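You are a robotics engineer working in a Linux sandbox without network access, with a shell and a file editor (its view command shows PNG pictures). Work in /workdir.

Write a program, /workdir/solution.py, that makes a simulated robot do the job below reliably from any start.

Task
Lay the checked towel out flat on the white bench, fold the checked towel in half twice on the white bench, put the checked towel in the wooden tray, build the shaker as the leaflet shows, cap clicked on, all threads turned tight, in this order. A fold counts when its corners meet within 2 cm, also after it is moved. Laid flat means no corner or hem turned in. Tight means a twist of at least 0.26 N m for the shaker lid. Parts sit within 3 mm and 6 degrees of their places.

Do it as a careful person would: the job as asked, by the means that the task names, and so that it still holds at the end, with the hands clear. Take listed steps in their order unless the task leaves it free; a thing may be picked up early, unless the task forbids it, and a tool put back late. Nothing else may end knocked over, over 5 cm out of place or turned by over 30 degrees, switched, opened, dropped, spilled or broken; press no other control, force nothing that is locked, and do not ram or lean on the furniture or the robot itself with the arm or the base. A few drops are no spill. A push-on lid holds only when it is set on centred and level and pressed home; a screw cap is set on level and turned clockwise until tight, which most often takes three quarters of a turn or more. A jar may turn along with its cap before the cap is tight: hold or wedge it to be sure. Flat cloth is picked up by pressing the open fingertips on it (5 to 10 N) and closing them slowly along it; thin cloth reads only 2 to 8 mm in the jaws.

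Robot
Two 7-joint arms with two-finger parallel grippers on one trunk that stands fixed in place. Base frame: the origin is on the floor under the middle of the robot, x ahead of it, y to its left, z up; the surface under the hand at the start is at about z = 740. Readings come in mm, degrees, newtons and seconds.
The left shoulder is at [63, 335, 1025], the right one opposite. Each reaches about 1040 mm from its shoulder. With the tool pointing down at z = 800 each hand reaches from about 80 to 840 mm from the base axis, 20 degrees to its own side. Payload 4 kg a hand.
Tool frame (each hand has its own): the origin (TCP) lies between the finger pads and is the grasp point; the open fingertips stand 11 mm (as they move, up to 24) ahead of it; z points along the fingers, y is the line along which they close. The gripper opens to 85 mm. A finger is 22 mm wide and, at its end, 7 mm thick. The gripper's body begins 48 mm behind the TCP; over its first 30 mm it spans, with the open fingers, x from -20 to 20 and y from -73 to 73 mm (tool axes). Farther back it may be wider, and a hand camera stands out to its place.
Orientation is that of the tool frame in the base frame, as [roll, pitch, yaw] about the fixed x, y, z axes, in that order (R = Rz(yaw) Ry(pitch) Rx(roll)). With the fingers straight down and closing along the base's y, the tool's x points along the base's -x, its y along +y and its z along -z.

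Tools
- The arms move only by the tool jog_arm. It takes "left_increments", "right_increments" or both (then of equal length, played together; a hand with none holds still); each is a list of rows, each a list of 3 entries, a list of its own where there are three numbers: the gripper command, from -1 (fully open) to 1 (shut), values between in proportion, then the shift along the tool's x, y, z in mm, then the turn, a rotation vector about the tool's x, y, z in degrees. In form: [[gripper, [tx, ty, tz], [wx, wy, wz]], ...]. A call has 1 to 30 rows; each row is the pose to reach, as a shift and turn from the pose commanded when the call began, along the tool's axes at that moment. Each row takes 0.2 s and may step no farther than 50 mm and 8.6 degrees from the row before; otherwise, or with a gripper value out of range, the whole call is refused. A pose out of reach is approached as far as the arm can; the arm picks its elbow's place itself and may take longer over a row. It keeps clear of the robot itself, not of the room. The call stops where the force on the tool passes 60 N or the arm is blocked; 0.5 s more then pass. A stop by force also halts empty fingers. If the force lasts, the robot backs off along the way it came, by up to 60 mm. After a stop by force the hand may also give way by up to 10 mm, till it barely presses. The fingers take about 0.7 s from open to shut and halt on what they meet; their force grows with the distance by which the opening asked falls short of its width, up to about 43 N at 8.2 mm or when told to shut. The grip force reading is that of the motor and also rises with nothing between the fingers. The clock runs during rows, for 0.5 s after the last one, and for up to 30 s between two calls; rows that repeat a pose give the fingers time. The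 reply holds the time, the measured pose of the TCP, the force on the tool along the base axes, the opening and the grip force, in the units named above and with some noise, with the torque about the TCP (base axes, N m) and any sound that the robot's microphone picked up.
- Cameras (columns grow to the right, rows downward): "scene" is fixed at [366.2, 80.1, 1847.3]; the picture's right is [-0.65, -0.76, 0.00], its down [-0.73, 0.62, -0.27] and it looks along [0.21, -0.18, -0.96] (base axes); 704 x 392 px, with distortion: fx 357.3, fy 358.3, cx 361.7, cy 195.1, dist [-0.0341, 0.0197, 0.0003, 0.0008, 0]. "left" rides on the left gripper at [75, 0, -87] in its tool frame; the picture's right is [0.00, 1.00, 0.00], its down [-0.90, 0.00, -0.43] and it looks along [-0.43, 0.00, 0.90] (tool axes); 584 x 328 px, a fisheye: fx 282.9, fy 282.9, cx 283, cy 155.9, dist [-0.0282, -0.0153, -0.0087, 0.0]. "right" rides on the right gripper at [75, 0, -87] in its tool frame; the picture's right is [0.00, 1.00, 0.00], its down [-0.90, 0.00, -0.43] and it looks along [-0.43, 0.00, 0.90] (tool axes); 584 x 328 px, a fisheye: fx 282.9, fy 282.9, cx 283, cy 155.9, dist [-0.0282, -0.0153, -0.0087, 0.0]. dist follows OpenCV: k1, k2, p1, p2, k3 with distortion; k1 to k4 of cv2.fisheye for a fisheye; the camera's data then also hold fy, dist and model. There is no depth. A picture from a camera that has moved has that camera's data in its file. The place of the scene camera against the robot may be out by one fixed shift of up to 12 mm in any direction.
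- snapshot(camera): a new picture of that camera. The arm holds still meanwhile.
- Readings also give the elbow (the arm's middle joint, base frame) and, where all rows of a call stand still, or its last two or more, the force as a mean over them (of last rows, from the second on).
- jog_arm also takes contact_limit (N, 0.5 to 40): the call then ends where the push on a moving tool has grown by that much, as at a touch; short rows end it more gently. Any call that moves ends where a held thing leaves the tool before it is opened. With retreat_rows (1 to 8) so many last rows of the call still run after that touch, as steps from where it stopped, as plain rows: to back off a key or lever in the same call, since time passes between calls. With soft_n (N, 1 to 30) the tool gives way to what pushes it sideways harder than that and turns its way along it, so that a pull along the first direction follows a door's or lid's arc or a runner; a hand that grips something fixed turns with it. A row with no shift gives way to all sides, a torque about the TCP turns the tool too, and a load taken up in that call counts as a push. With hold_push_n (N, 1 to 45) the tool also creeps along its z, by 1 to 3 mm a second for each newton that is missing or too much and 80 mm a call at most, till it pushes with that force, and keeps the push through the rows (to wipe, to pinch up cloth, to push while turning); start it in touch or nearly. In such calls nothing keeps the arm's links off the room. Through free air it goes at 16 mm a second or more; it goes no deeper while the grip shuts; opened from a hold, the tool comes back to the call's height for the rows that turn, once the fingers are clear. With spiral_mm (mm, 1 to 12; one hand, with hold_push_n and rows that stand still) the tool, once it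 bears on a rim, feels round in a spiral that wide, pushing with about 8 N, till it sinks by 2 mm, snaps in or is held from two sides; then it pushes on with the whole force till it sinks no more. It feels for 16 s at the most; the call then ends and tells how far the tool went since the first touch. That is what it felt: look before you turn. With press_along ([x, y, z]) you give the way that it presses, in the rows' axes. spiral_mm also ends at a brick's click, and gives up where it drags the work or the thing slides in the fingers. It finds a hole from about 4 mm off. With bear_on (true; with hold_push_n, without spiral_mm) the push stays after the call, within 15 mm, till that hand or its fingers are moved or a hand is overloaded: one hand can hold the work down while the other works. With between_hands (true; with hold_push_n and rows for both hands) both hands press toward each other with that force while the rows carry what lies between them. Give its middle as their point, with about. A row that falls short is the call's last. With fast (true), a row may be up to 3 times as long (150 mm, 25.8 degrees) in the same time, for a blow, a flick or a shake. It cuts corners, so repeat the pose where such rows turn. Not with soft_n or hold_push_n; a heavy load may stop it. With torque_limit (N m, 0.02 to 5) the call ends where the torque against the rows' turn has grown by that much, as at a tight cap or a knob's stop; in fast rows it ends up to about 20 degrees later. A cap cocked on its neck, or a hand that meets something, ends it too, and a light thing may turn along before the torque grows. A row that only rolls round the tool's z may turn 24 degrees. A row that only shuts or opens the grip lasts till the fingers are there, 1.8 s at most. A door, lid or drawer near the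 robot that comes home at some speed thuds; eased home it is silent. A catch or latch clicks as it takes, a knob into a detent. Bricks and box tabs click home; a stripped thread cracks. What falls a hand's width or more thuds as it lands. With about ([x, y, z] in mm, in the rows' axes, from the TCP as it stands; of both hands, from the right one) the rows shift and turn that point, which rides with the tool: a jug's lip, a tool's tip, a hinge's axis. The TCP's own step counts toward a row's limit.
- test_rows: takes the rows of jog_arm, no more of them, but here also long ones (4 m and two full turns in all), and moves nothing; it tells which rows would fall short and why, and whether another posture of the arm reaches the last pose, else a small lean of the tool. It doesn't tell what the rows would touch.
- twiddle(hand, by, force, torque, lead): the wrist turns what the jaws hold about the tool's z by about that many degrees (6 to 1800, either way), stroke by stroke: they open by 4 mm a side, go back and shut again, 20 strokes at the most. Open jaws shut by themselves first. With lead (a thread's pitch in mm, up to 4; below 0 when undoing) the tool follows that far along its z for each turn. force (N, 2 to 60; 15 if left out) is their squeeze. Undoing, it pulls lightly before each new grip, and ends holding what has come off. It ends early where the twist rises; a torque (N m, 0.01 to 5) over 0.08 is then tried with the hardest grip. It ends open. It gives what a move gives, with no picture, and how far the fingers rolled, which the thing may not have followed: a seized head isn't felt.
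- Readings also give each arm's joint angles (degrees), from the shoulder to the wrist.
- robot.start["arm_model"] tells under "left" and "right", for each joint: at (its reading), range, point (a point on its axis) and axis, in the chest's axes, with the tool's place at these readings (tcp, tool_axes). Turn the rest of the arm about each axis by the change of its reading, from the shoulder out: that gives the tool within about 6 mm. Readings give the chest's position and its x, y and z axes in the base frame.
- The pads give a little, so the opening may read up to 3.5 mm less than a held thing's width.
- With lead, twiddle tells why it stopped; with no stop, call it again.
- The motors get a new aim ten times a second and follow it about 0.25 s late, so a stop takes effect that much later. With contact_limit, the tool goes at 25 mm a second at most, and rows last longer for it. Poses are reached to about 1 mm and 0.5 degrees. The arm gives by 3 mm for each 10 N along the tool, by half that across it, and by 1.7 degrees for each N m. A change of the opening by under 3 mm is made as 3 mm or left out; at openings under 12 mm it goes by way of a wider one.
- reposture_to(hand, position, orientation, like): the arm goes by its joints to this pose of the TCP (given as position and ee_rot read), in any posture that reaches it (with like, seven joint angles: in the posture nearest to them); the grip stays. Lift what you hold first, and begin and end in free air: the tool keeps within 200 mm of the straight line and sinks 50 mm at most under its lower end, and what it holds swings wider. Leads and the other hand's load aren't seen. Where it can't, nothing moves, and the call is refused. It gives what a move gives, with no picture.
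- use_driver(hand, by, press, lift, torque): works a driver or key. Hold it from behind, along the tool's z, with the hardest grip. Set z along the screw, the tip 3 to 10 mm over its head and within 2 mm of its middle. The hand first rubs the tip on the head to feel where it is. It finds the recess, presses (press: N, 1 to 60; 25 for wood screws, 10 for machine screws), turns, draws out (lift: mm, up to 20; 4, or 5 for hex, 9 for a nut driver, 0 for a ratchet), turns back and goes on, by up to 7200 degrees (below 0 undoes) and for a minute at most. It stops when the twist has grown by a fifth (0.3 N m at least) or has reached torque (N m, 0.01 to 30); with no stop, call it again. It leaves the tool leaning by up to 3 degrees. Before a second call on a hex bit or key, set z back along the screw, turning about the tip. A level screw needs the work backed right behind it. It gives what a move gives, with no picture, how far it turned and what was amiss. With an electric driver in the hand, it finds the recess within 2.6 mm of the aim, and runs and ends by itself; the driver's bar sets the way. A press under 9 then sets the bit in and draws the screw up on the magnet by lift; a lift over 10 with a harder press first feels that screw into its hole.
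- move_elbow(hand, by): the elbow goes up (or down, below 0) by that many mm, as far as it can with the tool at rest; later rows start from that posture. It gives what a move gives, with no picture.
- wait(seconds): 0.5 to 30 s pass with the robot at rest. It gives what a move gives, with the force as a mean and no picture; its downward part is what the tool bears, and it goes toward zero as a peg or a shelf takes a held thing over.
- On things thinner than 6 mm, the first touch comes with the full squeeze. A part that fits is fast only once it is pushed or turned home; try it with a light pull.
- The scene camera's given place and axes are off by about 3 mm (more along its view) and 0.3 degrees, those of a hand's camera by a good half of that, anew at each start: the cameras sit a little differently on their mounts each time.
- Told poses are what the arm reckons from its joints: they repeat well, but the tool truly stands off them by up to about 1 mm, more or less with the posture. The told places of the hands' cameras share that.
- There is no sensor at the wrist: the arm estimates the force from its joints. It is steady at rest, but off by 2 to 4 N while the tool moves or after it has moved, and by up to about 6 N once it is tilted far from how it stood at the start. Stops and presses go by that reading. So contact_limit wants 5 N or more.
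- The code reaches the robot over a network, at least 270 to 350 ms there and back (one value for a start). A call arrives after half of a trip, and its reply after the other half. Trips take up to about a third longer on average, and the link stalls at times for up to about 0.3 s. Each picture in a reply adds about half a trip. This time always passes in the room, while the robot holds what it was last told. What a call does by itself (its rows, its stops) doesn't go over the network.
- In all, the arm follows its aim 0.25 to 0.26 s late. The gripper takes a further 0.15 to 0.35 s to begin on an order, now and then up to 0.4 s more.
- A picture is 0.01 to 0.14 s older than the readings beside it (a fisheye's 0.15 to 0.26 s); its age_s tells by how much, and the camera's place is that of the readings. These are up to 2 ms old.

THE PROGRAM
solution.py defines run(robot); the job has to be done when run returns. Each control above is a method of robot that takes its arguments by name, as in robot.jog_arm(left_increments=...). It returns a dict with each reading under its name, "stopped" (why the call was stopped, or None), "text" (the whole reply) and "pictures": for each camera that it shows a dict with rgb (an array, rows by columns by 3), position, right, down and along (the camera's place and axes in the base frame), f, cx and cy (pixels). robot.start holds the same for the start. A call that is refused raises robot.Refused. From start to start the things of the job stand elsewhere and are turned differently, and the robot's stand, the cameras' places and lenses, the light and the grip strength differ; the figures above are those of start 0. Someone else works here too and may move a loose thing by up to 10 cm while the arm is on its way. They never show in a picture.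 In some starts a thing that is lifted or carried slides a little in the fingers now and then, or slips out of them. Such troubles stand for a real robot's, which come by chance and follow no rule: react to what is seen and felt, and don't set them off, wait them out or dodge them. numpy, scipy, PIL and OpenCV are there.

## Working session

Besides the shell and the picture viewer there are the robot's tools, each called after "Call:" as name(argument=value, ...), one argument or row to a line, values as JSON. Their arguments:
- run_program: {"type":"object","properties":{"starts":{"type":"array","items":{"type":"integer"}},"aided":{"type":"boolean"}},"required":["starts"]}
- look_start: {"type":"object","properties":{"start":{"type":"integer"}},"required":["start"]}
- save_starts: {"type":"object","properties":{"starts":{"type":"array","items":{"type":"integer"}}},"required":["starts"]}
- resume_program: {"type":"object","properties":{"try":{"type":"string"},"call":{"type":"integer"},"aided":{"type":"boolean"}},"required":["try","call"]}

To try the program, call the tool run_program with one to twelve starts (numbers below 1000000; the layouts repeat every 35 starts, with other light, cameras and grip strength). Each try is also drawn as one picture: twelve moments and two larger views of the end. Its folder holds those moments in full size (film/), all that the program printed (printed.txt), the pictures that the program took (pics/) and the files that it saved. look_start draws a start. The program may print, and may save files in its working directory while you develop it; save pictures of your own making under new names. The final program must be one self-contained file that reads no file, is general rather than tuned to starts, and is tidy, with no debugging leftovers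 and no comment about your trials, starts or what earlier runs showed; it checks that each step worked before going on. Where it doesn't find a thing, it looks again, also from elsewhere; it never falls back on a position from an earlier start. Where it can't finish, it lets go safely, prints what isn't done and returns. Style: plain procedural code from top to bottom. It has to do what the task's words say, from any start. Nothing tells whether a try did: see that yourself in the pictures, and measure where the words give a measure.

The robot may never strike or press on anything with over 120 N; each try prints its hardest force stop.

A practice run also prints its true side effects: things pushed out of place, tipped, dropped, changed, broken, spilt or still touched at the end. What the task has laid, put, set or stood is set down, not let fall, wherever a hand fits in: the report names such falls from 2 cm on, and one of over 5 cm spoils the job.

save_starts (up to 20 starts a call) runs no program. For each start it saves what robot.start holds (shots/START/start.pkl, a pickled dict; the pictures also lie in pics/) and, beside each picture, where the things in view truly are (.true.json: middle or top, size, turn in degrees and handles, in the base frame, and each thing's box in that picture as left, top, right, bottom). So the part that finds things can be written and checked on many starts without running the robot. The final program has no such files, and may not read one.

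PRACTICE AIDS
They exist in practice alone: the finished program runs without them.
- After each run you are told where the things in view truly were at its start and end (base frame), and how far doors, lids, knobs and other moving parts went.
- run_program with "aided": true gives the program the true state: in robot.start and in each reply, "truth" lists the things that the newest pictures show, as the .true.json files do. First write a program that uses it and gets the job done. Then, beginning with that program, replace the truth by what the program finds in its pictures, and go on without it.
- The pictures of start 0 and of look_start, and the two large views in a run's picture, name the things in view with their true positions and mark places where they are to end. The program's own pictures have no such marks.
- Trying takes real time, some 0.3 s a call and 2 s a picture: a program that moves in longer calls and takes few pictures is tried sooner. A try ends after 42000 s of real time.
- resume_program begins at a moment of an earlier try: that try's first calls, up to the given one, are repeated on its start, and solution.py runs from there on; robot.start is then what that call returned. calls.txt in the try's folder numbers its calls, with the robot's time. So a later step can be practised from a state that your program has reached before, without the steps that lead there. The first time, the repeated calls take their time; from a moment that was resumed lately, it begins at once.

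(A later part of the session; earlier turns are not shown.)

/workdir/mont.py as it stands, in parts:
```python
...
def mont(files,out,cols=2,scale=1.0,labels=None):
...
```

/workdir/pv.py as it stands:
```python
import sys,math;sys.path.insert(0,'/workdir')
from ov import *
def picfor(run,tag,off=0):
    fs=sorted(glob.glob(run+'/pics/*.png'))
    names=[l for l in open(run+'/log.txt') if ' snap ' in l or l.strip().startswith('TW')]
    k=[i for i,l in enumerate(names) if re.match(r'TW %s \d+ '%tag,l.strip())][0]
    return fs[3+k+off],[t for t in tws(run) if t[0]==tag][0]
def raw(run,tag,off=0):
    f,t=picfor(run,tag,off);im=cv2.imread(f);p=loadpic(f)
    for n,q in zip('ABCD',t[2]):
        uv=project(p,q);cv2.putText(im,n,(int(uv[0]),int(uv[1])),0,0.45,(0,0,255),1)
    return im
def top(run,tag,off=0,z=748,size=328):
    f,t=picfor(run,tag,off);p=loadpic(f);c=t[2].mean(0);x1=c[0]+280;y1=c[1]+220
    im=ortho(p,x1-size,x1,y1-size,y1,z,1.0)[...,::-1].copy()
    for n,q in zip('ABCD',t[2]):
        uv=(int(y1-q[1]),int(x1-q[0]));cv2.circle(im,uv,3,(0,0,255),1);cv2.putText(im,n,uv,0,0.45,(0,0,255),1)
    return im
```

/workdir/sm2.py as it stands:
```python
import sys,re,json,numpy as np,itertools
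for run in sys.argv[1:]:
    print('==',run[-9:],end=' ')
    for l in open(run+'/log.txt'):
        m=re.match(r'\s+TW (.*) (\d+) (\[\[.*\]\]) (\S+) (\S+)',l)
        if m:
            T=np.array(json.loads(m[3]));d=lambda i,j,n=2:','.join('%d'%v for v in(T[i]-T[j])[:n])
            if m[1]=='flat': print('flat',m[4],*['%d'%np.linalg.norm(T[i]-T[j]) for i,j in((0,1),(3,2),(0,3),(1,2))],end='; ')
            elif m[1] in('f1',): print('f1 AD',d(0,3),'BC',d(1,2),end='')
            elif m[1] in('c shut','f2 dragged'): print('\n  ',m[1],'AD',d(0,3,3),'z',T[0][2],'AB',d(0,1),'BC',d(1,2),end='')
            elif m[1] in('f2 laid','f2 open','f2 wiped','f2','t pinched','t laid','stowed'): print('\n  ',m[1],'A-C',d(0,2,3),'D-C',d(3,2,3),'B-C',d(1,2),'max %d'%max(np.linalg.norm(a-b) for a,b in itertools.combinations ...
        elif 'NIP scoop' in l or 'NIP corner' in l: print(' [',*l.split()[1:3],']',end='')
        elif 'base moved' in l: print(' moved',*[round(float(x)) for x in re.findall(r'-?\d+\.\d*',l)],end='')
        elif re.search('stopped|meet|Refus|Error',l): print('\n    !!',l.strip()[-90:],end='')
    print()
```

```bash
cd /workdir; ls -ld --time-style=full-iso runs/026_start0 runs/027_start3 | cut -c30-; python sm2.py runs/026_*
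```

```text
 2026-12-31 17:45:25.872439946 +0000 runs/026_start0
 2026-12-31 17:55:45.008466060 +0000 runs/027_start3
== 26_start0 flat 1.0 286 315 454 444; f1 AD 1,8 BC 1,14 [ scoop 2.3 ] [ corner 1.3 ]
   c shut AD 10,9,16 z 761 AB 23,290 BC -1,13
   f2 dragged AD -5,12,18 z 792 AB 1,298 BC -2,7
   f2 laid A-C 25,12,15 D-C 103,72,-5 B-C -2,6 max 125
   f2 open A-C 22,35,11 D-C 106,71,-3 B-C -1,7 max 127
   f2 A-C 22,34,11 D-C 106,70,-3 B-C -1,6 max 127 [ corner 2.3 ]
   t pinched A-C 25,33,13 D-C 112,59,0 B-C -1,9 max 126
   t laid A-C -33,-109,-28 D-C 49,-105,-28 B-C 68,-70 max 119
   stowed A-C -33,-109,-29 D-C 48,-105,-29 B-C 68,-70 max 119
== 26_start1 flat 1.0 297 315 449 441; f1 AD 0,5 BC 0,13 [ scoop 4.9 ]
    !! raise Refused(got["refused"])
    !! Refused: it found no way there; nothing moved
== 6_start11 flat 1.0 296 315 448 457; f1 AD 3,10 BC 1,12 [ scoop 2.5 ] [ corner 2.5 ]
   c shut AD -6,1,0 z 771 AB 4,287 BC 2,3
   f2 dragged AD -7,1,0 z 803 AB 40,275 BC 0,2
   f2 laid A-C 24,12,33 D-C 29,12,28 B-C 1,1 max 43
   f2 open A-C 13,1,30 D-C 23,-6,29 B-C -1,0 max 39
   f2 A-C -6,-1,9 D-C -7,-42,-4 B-C -1,-1 max 43 [ corner 3.2 ]
   t pinched A-C -6,-1,8 D-C -7,-44,-2 B-C -1,-1 max 44
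   t laid A-C -7,2,18 D-C 1,-43,-2 B-C -1,-4 max 49
   stowed A-C -7,2,19 D-C 1,-43,-2 B-C -1,-4 max 50
== 6_start12 flat 0.94 289 314 426 422; f1 AD 3,5 BC 0,11 [ scoop 1.9 ] [ corner 2.3 ]
   c shut AD 3,1,1 z 772 AB 10,284 BC 5,9
   f2 dragged AD 3,2,1 z 804 AB 26,273 BC 7,9
   f2 laid A-C 29,9,57 D-C 26,10,53 B-C 8,7 max 64
   f2 open A-C 9,-11,19 D-C 6,-17,11 B-C 7,6 max 27
   f2 A-C 9,-11,19 D-C 6,-17,11 B-C 7,6 max 27 [ corner 0.0 ]
   t pinched A-C 4,-19,9 D-C 7,-17,9 B-C 6,7 max 28
    !! raise RuntimeError("lost")
    !! RuntimeError: lost
== 6_start14 flat 1.0 302 315 456 435; f1 AD 3,7 BC 0,8 [ scoop 6.4 ] [ corner 2.4 ]
   c shut AD -1,0,-1 z 771 AB 11,287 BC 2,5
   f2 dragged AD -1,1,0 z 801 AB 26,280 BC -1,4
   f2 laid A-C 20,10,35 D-C 21,11,32 B-C 0,4 max 41
   f2 open A-C -7,-28,-10 D-C 2,-43,-13 B-C -1,3 max 47
   f2 A-C -7,-28,-10 D-C 2,-43,-13 B-C -1,3 max 47
    !! e from after the stop) (hand on the other arm); the commanded pose is now the measured one
    !! ): the arm was blocked (hand on the other arm); the commanded pose is now the measured one [ corner 41.2 ]
   t pinched A-C -6,-26,-12 D-C 5,-41,-17 B-C 1,3 max 46
    !! e from after the stop) (hand on the other arm); the commanded pose is now the measured one
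    !! arm can: row 2 (row 2: the arm would meet the other arm; short by 14.0 mm and 2.0 degrees)
    !! raise RuntimeError("lost")
    !! RuntimeError: lost
== 6_start17 flat 1.0 308 315 456 453; f1 AD 4,9 BC 0,10 [ scoop 2.1 ]
    !! raise Refused(got["refused"])
    !! Refused: it found no way there; nothing moved
== 26_start2 flat 1.0 309 315 456 452; f1 AD 0,9 BC -1,8 [ scoop 7.6 ]
    !! arm can: row 1 (row 1: the arm would meet the other arm; short by 31.0 mm and 0.0 degrees)
    !! arm can: row 1 (row 1: the arm would meet the other arm; short by 40.0 mm and 0.0 degrees)
    !! arm can: row 1 (row 1: the arm would meet the other arm; short by 36.0 mm and 0.0 degrees) [ corner 0.0 ]
   c shut AD 3,9,-6 z 729 AB 9,315 BC -1,8
    !! if min(gap('left'), gap('right')) < 0.5: raise RuntimeError('no grip')
    !! RuntimeError: no grip
== 6_start20 flat 0.99 296 315 447 439; f1 AD -1,6 BC 2,16 [ scoop 2.0 ]
    !! arm can: row 1 (row 1: the arm would meet the other arm; short by 43.0 mm and 0.0 degrees)
    !! arm can: row 1 (row 1: the arm would meet the other arm; short by 38.0 mm and 0.0 degrees) [ corner 0.0 ]
   c shut AD 1,7,-1 z 735 AB 8,307 BC 2,16
    !! if min(gap('left'), gap('right')) < 0.5: raise RuntimeError('no grip')
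    !! RuntimeError: no grip
== 6_start24 flat 0.99 292 313 438 444; f1 AD 3,8 BC 1,14 [ scoop 1.7 ] [ corner 2.5 ]
   c shut AD 2,2,2 z 772 AB 7,282 BC 5,11
   f2 dragged AD 2,2,2 z 802 AB 49,271 BC 0,9
   f2 laid A-C 26,17,34 D-C 23,18,30 B-C -1,5 max 48
   f2 open A-C 14,10,30 D-C -2,-9,0 B-C -1,6 max 38
   f2 A-C 12,9,29 D-C -2,-9,0 B-C -1,6 max 36 [ corner 0.0 ]
   t pinched A-C 3,9,9 D-C -2,-9,1 B-C -2,5 max 20
    !! raise RuntimeError("lost")
    !! RuntimeError: lost
== 6_start27 flat 1.0 302 316 456 451; f1 AD 1,4 BC 0,11 [ scoop 2.6 ]
    !! raise Refused(got["refused"])
    !! Refused: it found no way there; nothing moved
== 26_start7 flat 0.97 296 314 415 437; f1 AD 3,9 BC -1,14 [ scoop 2.1 ] [ corner 2.5 ]
   c shut AD 6,2,3 z 773 AB 10,286 BC 2,7
   f2 dragged AD 7,2,3 z 804 AB 32,273 BC 2,6
   f2 laid A-C 46,6,53 D-C 39,8,49 B-C 18,5 max 73
   f2 open A-C 12,1,24 D-C 7,-9,14 B-C 16,2 max 36
   f2 A-C 10,1,23 D-C 6,-8,15 B-C 12,3 max 28 [ corner 0.0 ]
   t pinched A-C 8,-2,25 D-C 5,-9,14 B-C 17,2 max 38
    !! raise RuntimeError("lost")
    !! RuntimeError: lost
== 26_start9 flat 0.98 310 313 444 448; f1 AD 7,9 BC -1,10 [ scoop 2.0 ] [ corner 1.6 ]
   c shut AD -3,17,-27 z 741 AB 19,307 BC 1,3
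   f2 dragged AD -4,-29,-60 z 741 AB 17,273 BC 3,-10
   f2 laid A-C 177,213,-2 D-C 29,13,28 B-C 1,-11 max 284
   f2 open A-C 176,213,-2 D-C 16,47,3 B-C 1,-10 max 283
   f2 A-C 177,212,-1 D-C 18,47,4 B-C 2,-10 max 282 [ corner 1.2 ]
   t pinched A-C 179,210,0 D-C 19,47,5 B-C 1,-11 max 283
   t laid A-C 20,272,13 D-C -22,10,1 B-C 93,283 max 298
   stowed A-C 19,274,11 D-C -22,10,1 B-C 89,286 max 299
```

```bash
cd /workdir
for s in 24 11 14 7; do echo == $s; grep -E "TW (f2|c shut|under|t )|>> (base|in|psi|room|pressed)" runs/026_start$s/log.txt | sed 's/array//g; s/np.float64//g' | python -c "
import sys,re
for l in sys.stdin: print(re.sub(r'\s+',' ',re.sub(r'(\d)\.\d{3,}',r'\1',l)).replace(', ',','))"; done
```

```text
== 24
 >> psi 8 dy 103.0 
 TW f2 scooped 49 [[266,15,734],[254,-294,723],[254,-308,727],[265,7,736]] 0.49 769.0 
 TW under 53 [[271,-4,774],[254,-294,724],[254,-308,727],[269,-7,772]] 0.48 774.0 
 TW c shut 55 [[269,0,772],[262,-282,709],[257,-293,709],[267,-2,770]] 0.47 772.0 
 >> in {'right': (-3),'left': -12} [264 -12 748] [460 -34 747] 
 TW f2 dragged 58 [[311,104,802],[262,-167,743],[262,-176,746],[309,102,800]] 0.48 802.0 
 TW f2 arc 61 [[315,-68,890],[262,-154,744],[261,-162,747],[313,-68,886]] 0.29 890.0 
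 >> base true near moved [-37.5 43. ] seen [ 7 -6] far moved [-27 -4] 
 TW f2 arc 64 [[285,-125,828],[262,-153,744],[261,-161,747],[283,-124,824]] 0.24 841.0 
 >> base true near moved [0. 1.] seen [-25 9] far moved [-0 -4] 
 TW f2 laid 67 [[285,-146,776],[258,-158,738],[259,-163,742],[282,-145,772]] 0.24 780.0 
 TW f2 far free 71 [[282,-146,776],[256,-156,741],[256,-162,742],[279,-144,772]] 0.25 793.0 
 >> pressed at [496 -83 742] 
 TW f2 pressed 74 [[282,-146,776],[255,-156,741],[256,-162,742],[279,-144,772]] 0.25 793.0 
 >> pressed at [302 -97 746] 
 TW f2 pinned 77 [[282,-146,776],[255,-155,741],[256,-162,742],[279,-144,772]] 0.25 793.0 
 TW f2 open 79 [[270,-152,770],[255,-156,739],[256,-162,740],[254,-171,740]] 0.27 793.0 
 TW f2 83 [[268,-153,769],[255,-156,739],[256,-162,740],[254,-171,740]] 0.27 793.0 
 TW t pushed 85 [[268,-153,769],[255,-156,739],[256,-162,740],[254,-171,740]] 0.27 793.0 
 >> room 23.0 
 >> pressed at [ 329 -119 744] 
 TW under 91 [[272,-155,761],[263,-157,741],[265,-162,742],[263,-171,743]] 0.27 793.0 
 TW t pinched 93 [[268,-153,751],[263,-157,741],[265,-162,742],[263,-171,743]] 0.27 793.0 
== 11
 >> psi 3 dy 116 
 TW f2 scooped 50 [[268,-62,725],[256,-372,720],[256,-382,723],[267,-68,738]] 0.47 765.0 
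 TW under 54 [[265,-80,774],[256,-372,721],[255,-382,724],[271,-81,771]] 0.47 774.0 
 TW c shut 56 [[265,-77,771],[261,-364,706],[259,-367,705],[271,-78,771]] 0.45 771.0 
 >> in {'right': (-3),'left': -12} [264 -89 747] [ 461 -107 747 ] 
 TW f2 dragged 59 [[313,40,803],[273,-235,741],[273,-237,743],[320,39,803]] 0.47 803.0 
 TW f2 arc 62 [[317,-135,878],[273,-230,741],[273,-232,743],[323,-136,875]] 0.27 878.0 
 >> base true near moved [-32.5 40] seen [ 4 -2] far moved [-20 16] 
 TW f2 arc 65 [[293,-191,824],[272,-229,741],[272,-230,743],[299,-191,820]] 0.25 824.0 
 >> base true near moved [-1. 2.] seen [-57 31] far moved [ -1 -11] 
 TW f2 laid 68 [[294,-217,776],[271,-228,741],[270,-229,743],[299,-217,771]] 0.24 776.0 
 TW f2 far free 72 [[292,-216,776],[269,-227,741],[268,-228,743],[297,-216,771]] 0.25 777.0 
 >> pressed at [ 308 -164 745] 
 TW f2 pinned 75 [[291,-216,776],[264,-226,738],[265,-226,745],[296,-216,771]] 0.25 781.0 
 TW f2 open 77 [[278,-228,773],[264,-229,741],[265,-229,743],[288,-235,772]] 0.26 786.0 
 TW f2 81 [[258,-228,751],[263,-228,740],[264,-227,742],[257,-269,738]] 0.3 770.0 
 >> pressed at [ 403 -173 744] 
 TW under 86 [[258,-229,751],[263,-229,740],[263,-228,742],[257,-270,737]] 0.3 770.0 
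 TW t pinched 89 [[259,-228,750],[264,-228,741],[265,-227,742],[258,-271,740]] 0.29 771.0 
 TW t laid 93 [[461,4,767],[467,-2,747],[468,2,749],[469,-41,747]] 0.29 777.0 
== 14
 >> psi 13 dy 99.0 
 TW f2 scooped 49 [[265,72,733],[254,-241,724],[254,-249,726],[265,64,744]] 0.49 773.0 
 TW under 53 [[272,50,776],[253,-241,724],[254,-249,727],[273,47,775]] 0.48 776.0 
 TW c shut 55 [[268,56,771],[257,-231,710],[255,-236,710],[269,56,772]] 0.47 773.0 
 >> in {'right': (-4),'left': -12} [264 44 748] [458 21 746] 
 TW f2 dragged 58 [[284,156,801],[258,-124,739],[259,-128,741],[285,155,801]] 0.47 801.0 
 TW f2 arc 61 [[284,-18,890],[259,-99,742],[260,-104,744],[286,-19,889]] 0.26 890.0 
 >> base true near moved [-10. 51.] seen [ 9 -3] far moved [-0 6] 
 TW f2 arc 64 [[279,-68,827],[259,-99,741],[260,-104,742],[281,-68,825]] 0.23 838.0 
 >> base true near moved [0. 0.] seen [ 9 -6] far moved [-0 0 ] 
 TW f2 laid 67 [[279,-93,777],[259,-99,741],[259,-103,742],[280,-92,774]] 0.23 781.0 
 TW f2 far free 71 [[273,-90,776],[254,-94,738],[255,-98,740],[275,-90,773]] 0.26 784.0 
 >> pressed at [488 -12 743 ] 
 >> pressed at [408 5 743] 
 >> pressed at [323 25 742] 
 TW f2 pressed 78 [[273,-91,776],[254,-94,738],[255,-98,740],[275,-90,773]] 0.26 784.0 
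 TW f2 pinned 80 [[273,-90,776],[254,-94,738],[255,-98,740],[275,-90,773]] 0.26 784.0 
 TW f2 open 82 [[248,-123,723],[254,-92,732],[255,-95,733],[257,-138,720]] 0.3 762.0 
 TW f2 86 [[248,-123,723],[254,-92,732],[255,-95,733],[257,-138,720]] 0.3 762.0 
 >> room 29.0 
 >> pressed at [313 -49 743 ] 
 TW under 92 [[246,-125,727],[254,-94,736],[254,-98,737],[256,-141,723]] 0.3 763.0 
 TW t pinched 94 [[239,-130,723],[246,-101,734],[245,-104,735],[250,-145,718]] 0.3 762.0 
== 7
 >> psi 4 dy 97.0 
 TW f2 scooped 51 [[317,71,737],[306,-239,721],[307,-251,724],[313,63,740]] 0.49 764.0 
 TW under 55 [[325,55,775],[305,-239,721],[306,-251,725],[320,49,773]] 0.49 775.0 
 TW c shut 57 [[324,57,773],[314,-229,704],[312,-236,703],[318,55,770]] 0.46 773.0 
 >> in {'right': (-5),'left': -12} [315 43 747] [509 25 746] 
 TW f2 dragged 60 [[341,155,804],[309,-118,707],[307,-124,706],[334,153,801]] 0.47 804.0 
 TW f2 arc 63 [[343,-20,878],[306,-107,707],[304,-113,706],[337,-20,874]] 0.29 878.0 
 >> base true near moved [-18.5 42. ] seen [ 25 -20] far moved [-30 -6] 
 TW f2 arc 66 [[327,-77,823],[304,-97,705],[301,-102,703],[321,-76,818]] 0.26 829.0 
 >> base true near moved [-3. 11.] seen [-12 -25] far moved [-13 -33] 
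 TW f2 laid 69 [[326,-91,776],[298,-92,708],[280,-97,723],[319,-89,772]] 0.26 776.0 
 TW f2 far free 73 [[326,-91,776],[298,-93,705],[286,-98,712],[319,-88,771]] 0.27 776.0 
 >> pressed at [547 -74 741] 
 >> pressed at [472 -33 741] 
 >> pressed at [397 5 742] 
 TW f2 pressed 80 [[325,-91,776],[299,-93,704],[286,-98,713],[319,-88,771]] 0.27 776.0 
 >> pressed at [354 -48 745] 
 TW f2 pinned 83 [[326,-91,776],[299,-93,704],[283,-96,715],[319,-88,771]] 0.27 776.0 
 TW f2 open 85 [[297,-94,738],[301,-93,702],[285,-95,714],[292,-104,728]] 0.27 777.0 
 TW f2 89 [[299,-95,730],[301,-93,702],[289,-96,707],[295,-104,722]] 0.27 777.0 
 >> room 38.0 
 >> pressed at [363 -57 744 ] 
 TW under 95 [[302,-95,733],[303,-90,708],[291,-96,713],[298,-103,726]] 0.27 777.0 
 TW t pinched 97 [[293,-93,738],[302,-89,701],[285,-91,713],[290,-100,727]] 0.27 778.0 
```

```bash
cd /workdir; python - <<'E'
from pv import *
ims=[];lab=[]
for s in (24,11,14):
    run='runs/026_start%d'%s
    for tag,off in (('f2 arc',0),('f2 laid',0),('f2 laid',1),('f2',0)):
        ims.append(raw(run,tag,off));lab.append('%d %s %d'%(s,tag,off))
mont(ims,'/tmp/m.png',4,0.72,lab)
E
```

```text
(no output)
```

View /tmp/m.png

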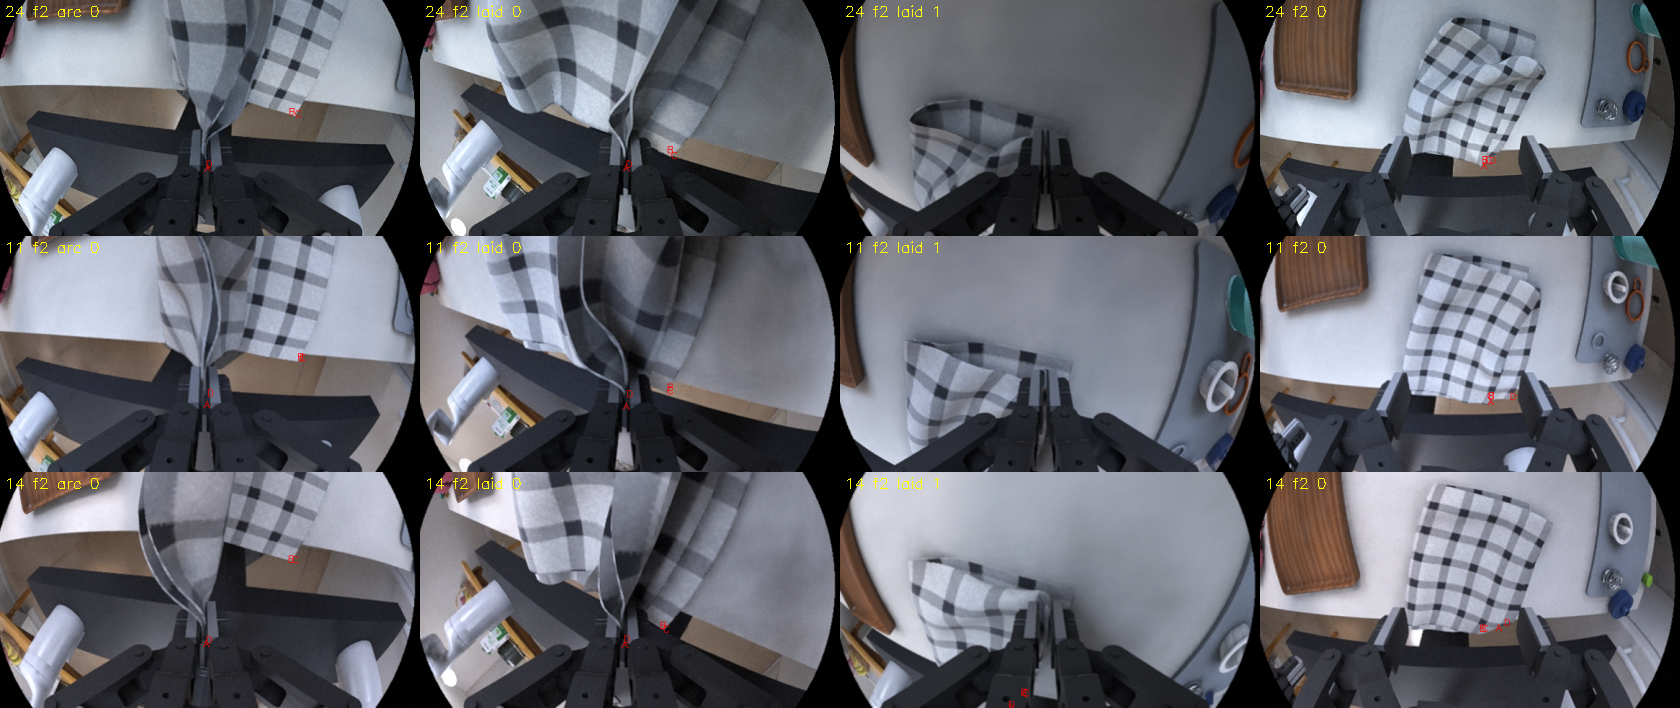

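```bash
cd /workdir; ls; wc -l *.py
```

```text
base.py
c2.py
c3.py
cloth.py
lg.sh
lib0.py
mkwhich.py
mock.py
mont.py
ov.py
pics
pv.py
runs
see.py
sh.py
shots
sm.py
sm2.py
solution.py
start0
t1.py
t10.py
t11.py
t12.py
t13.py
t14.py
t15.py
t16.py
t17.py
t18.py
t19.py
t2.py
t20.py
t3.py
t4.py
t5.py
t6.py
t7.py
t8.py
t9.py
tc.py
vt.py
which.py
   170 base.py
   174 c2.py
   192 c3.py
   135 cloth.py
    27 lib0.py
    13 mkwhich.py
    54 mock.py
    14 mont.py
    32 ov.py
    18 pv.py
   125 see.py
   165 sh.py
    15 sm.py
    15 sm2.py
   914 solution.py
    17 t1.py
   178 t10.py
    78 t11.py
    71 t12.py
    32 t13.py
    89 t14.py
    39 t15.py
   111 t16.py
   107 t17.py
   154 t18.py
   167 t19.py
    27 t2.py
   240 t20.py
    43 t3.py
    33 t4.py
    15 t5.py
    42 t6.py
   159 t7.py
   134 t8.py
   134 t9.py
   128 tc.py
     8 vt.py
    22 which.py
  4091 total
```

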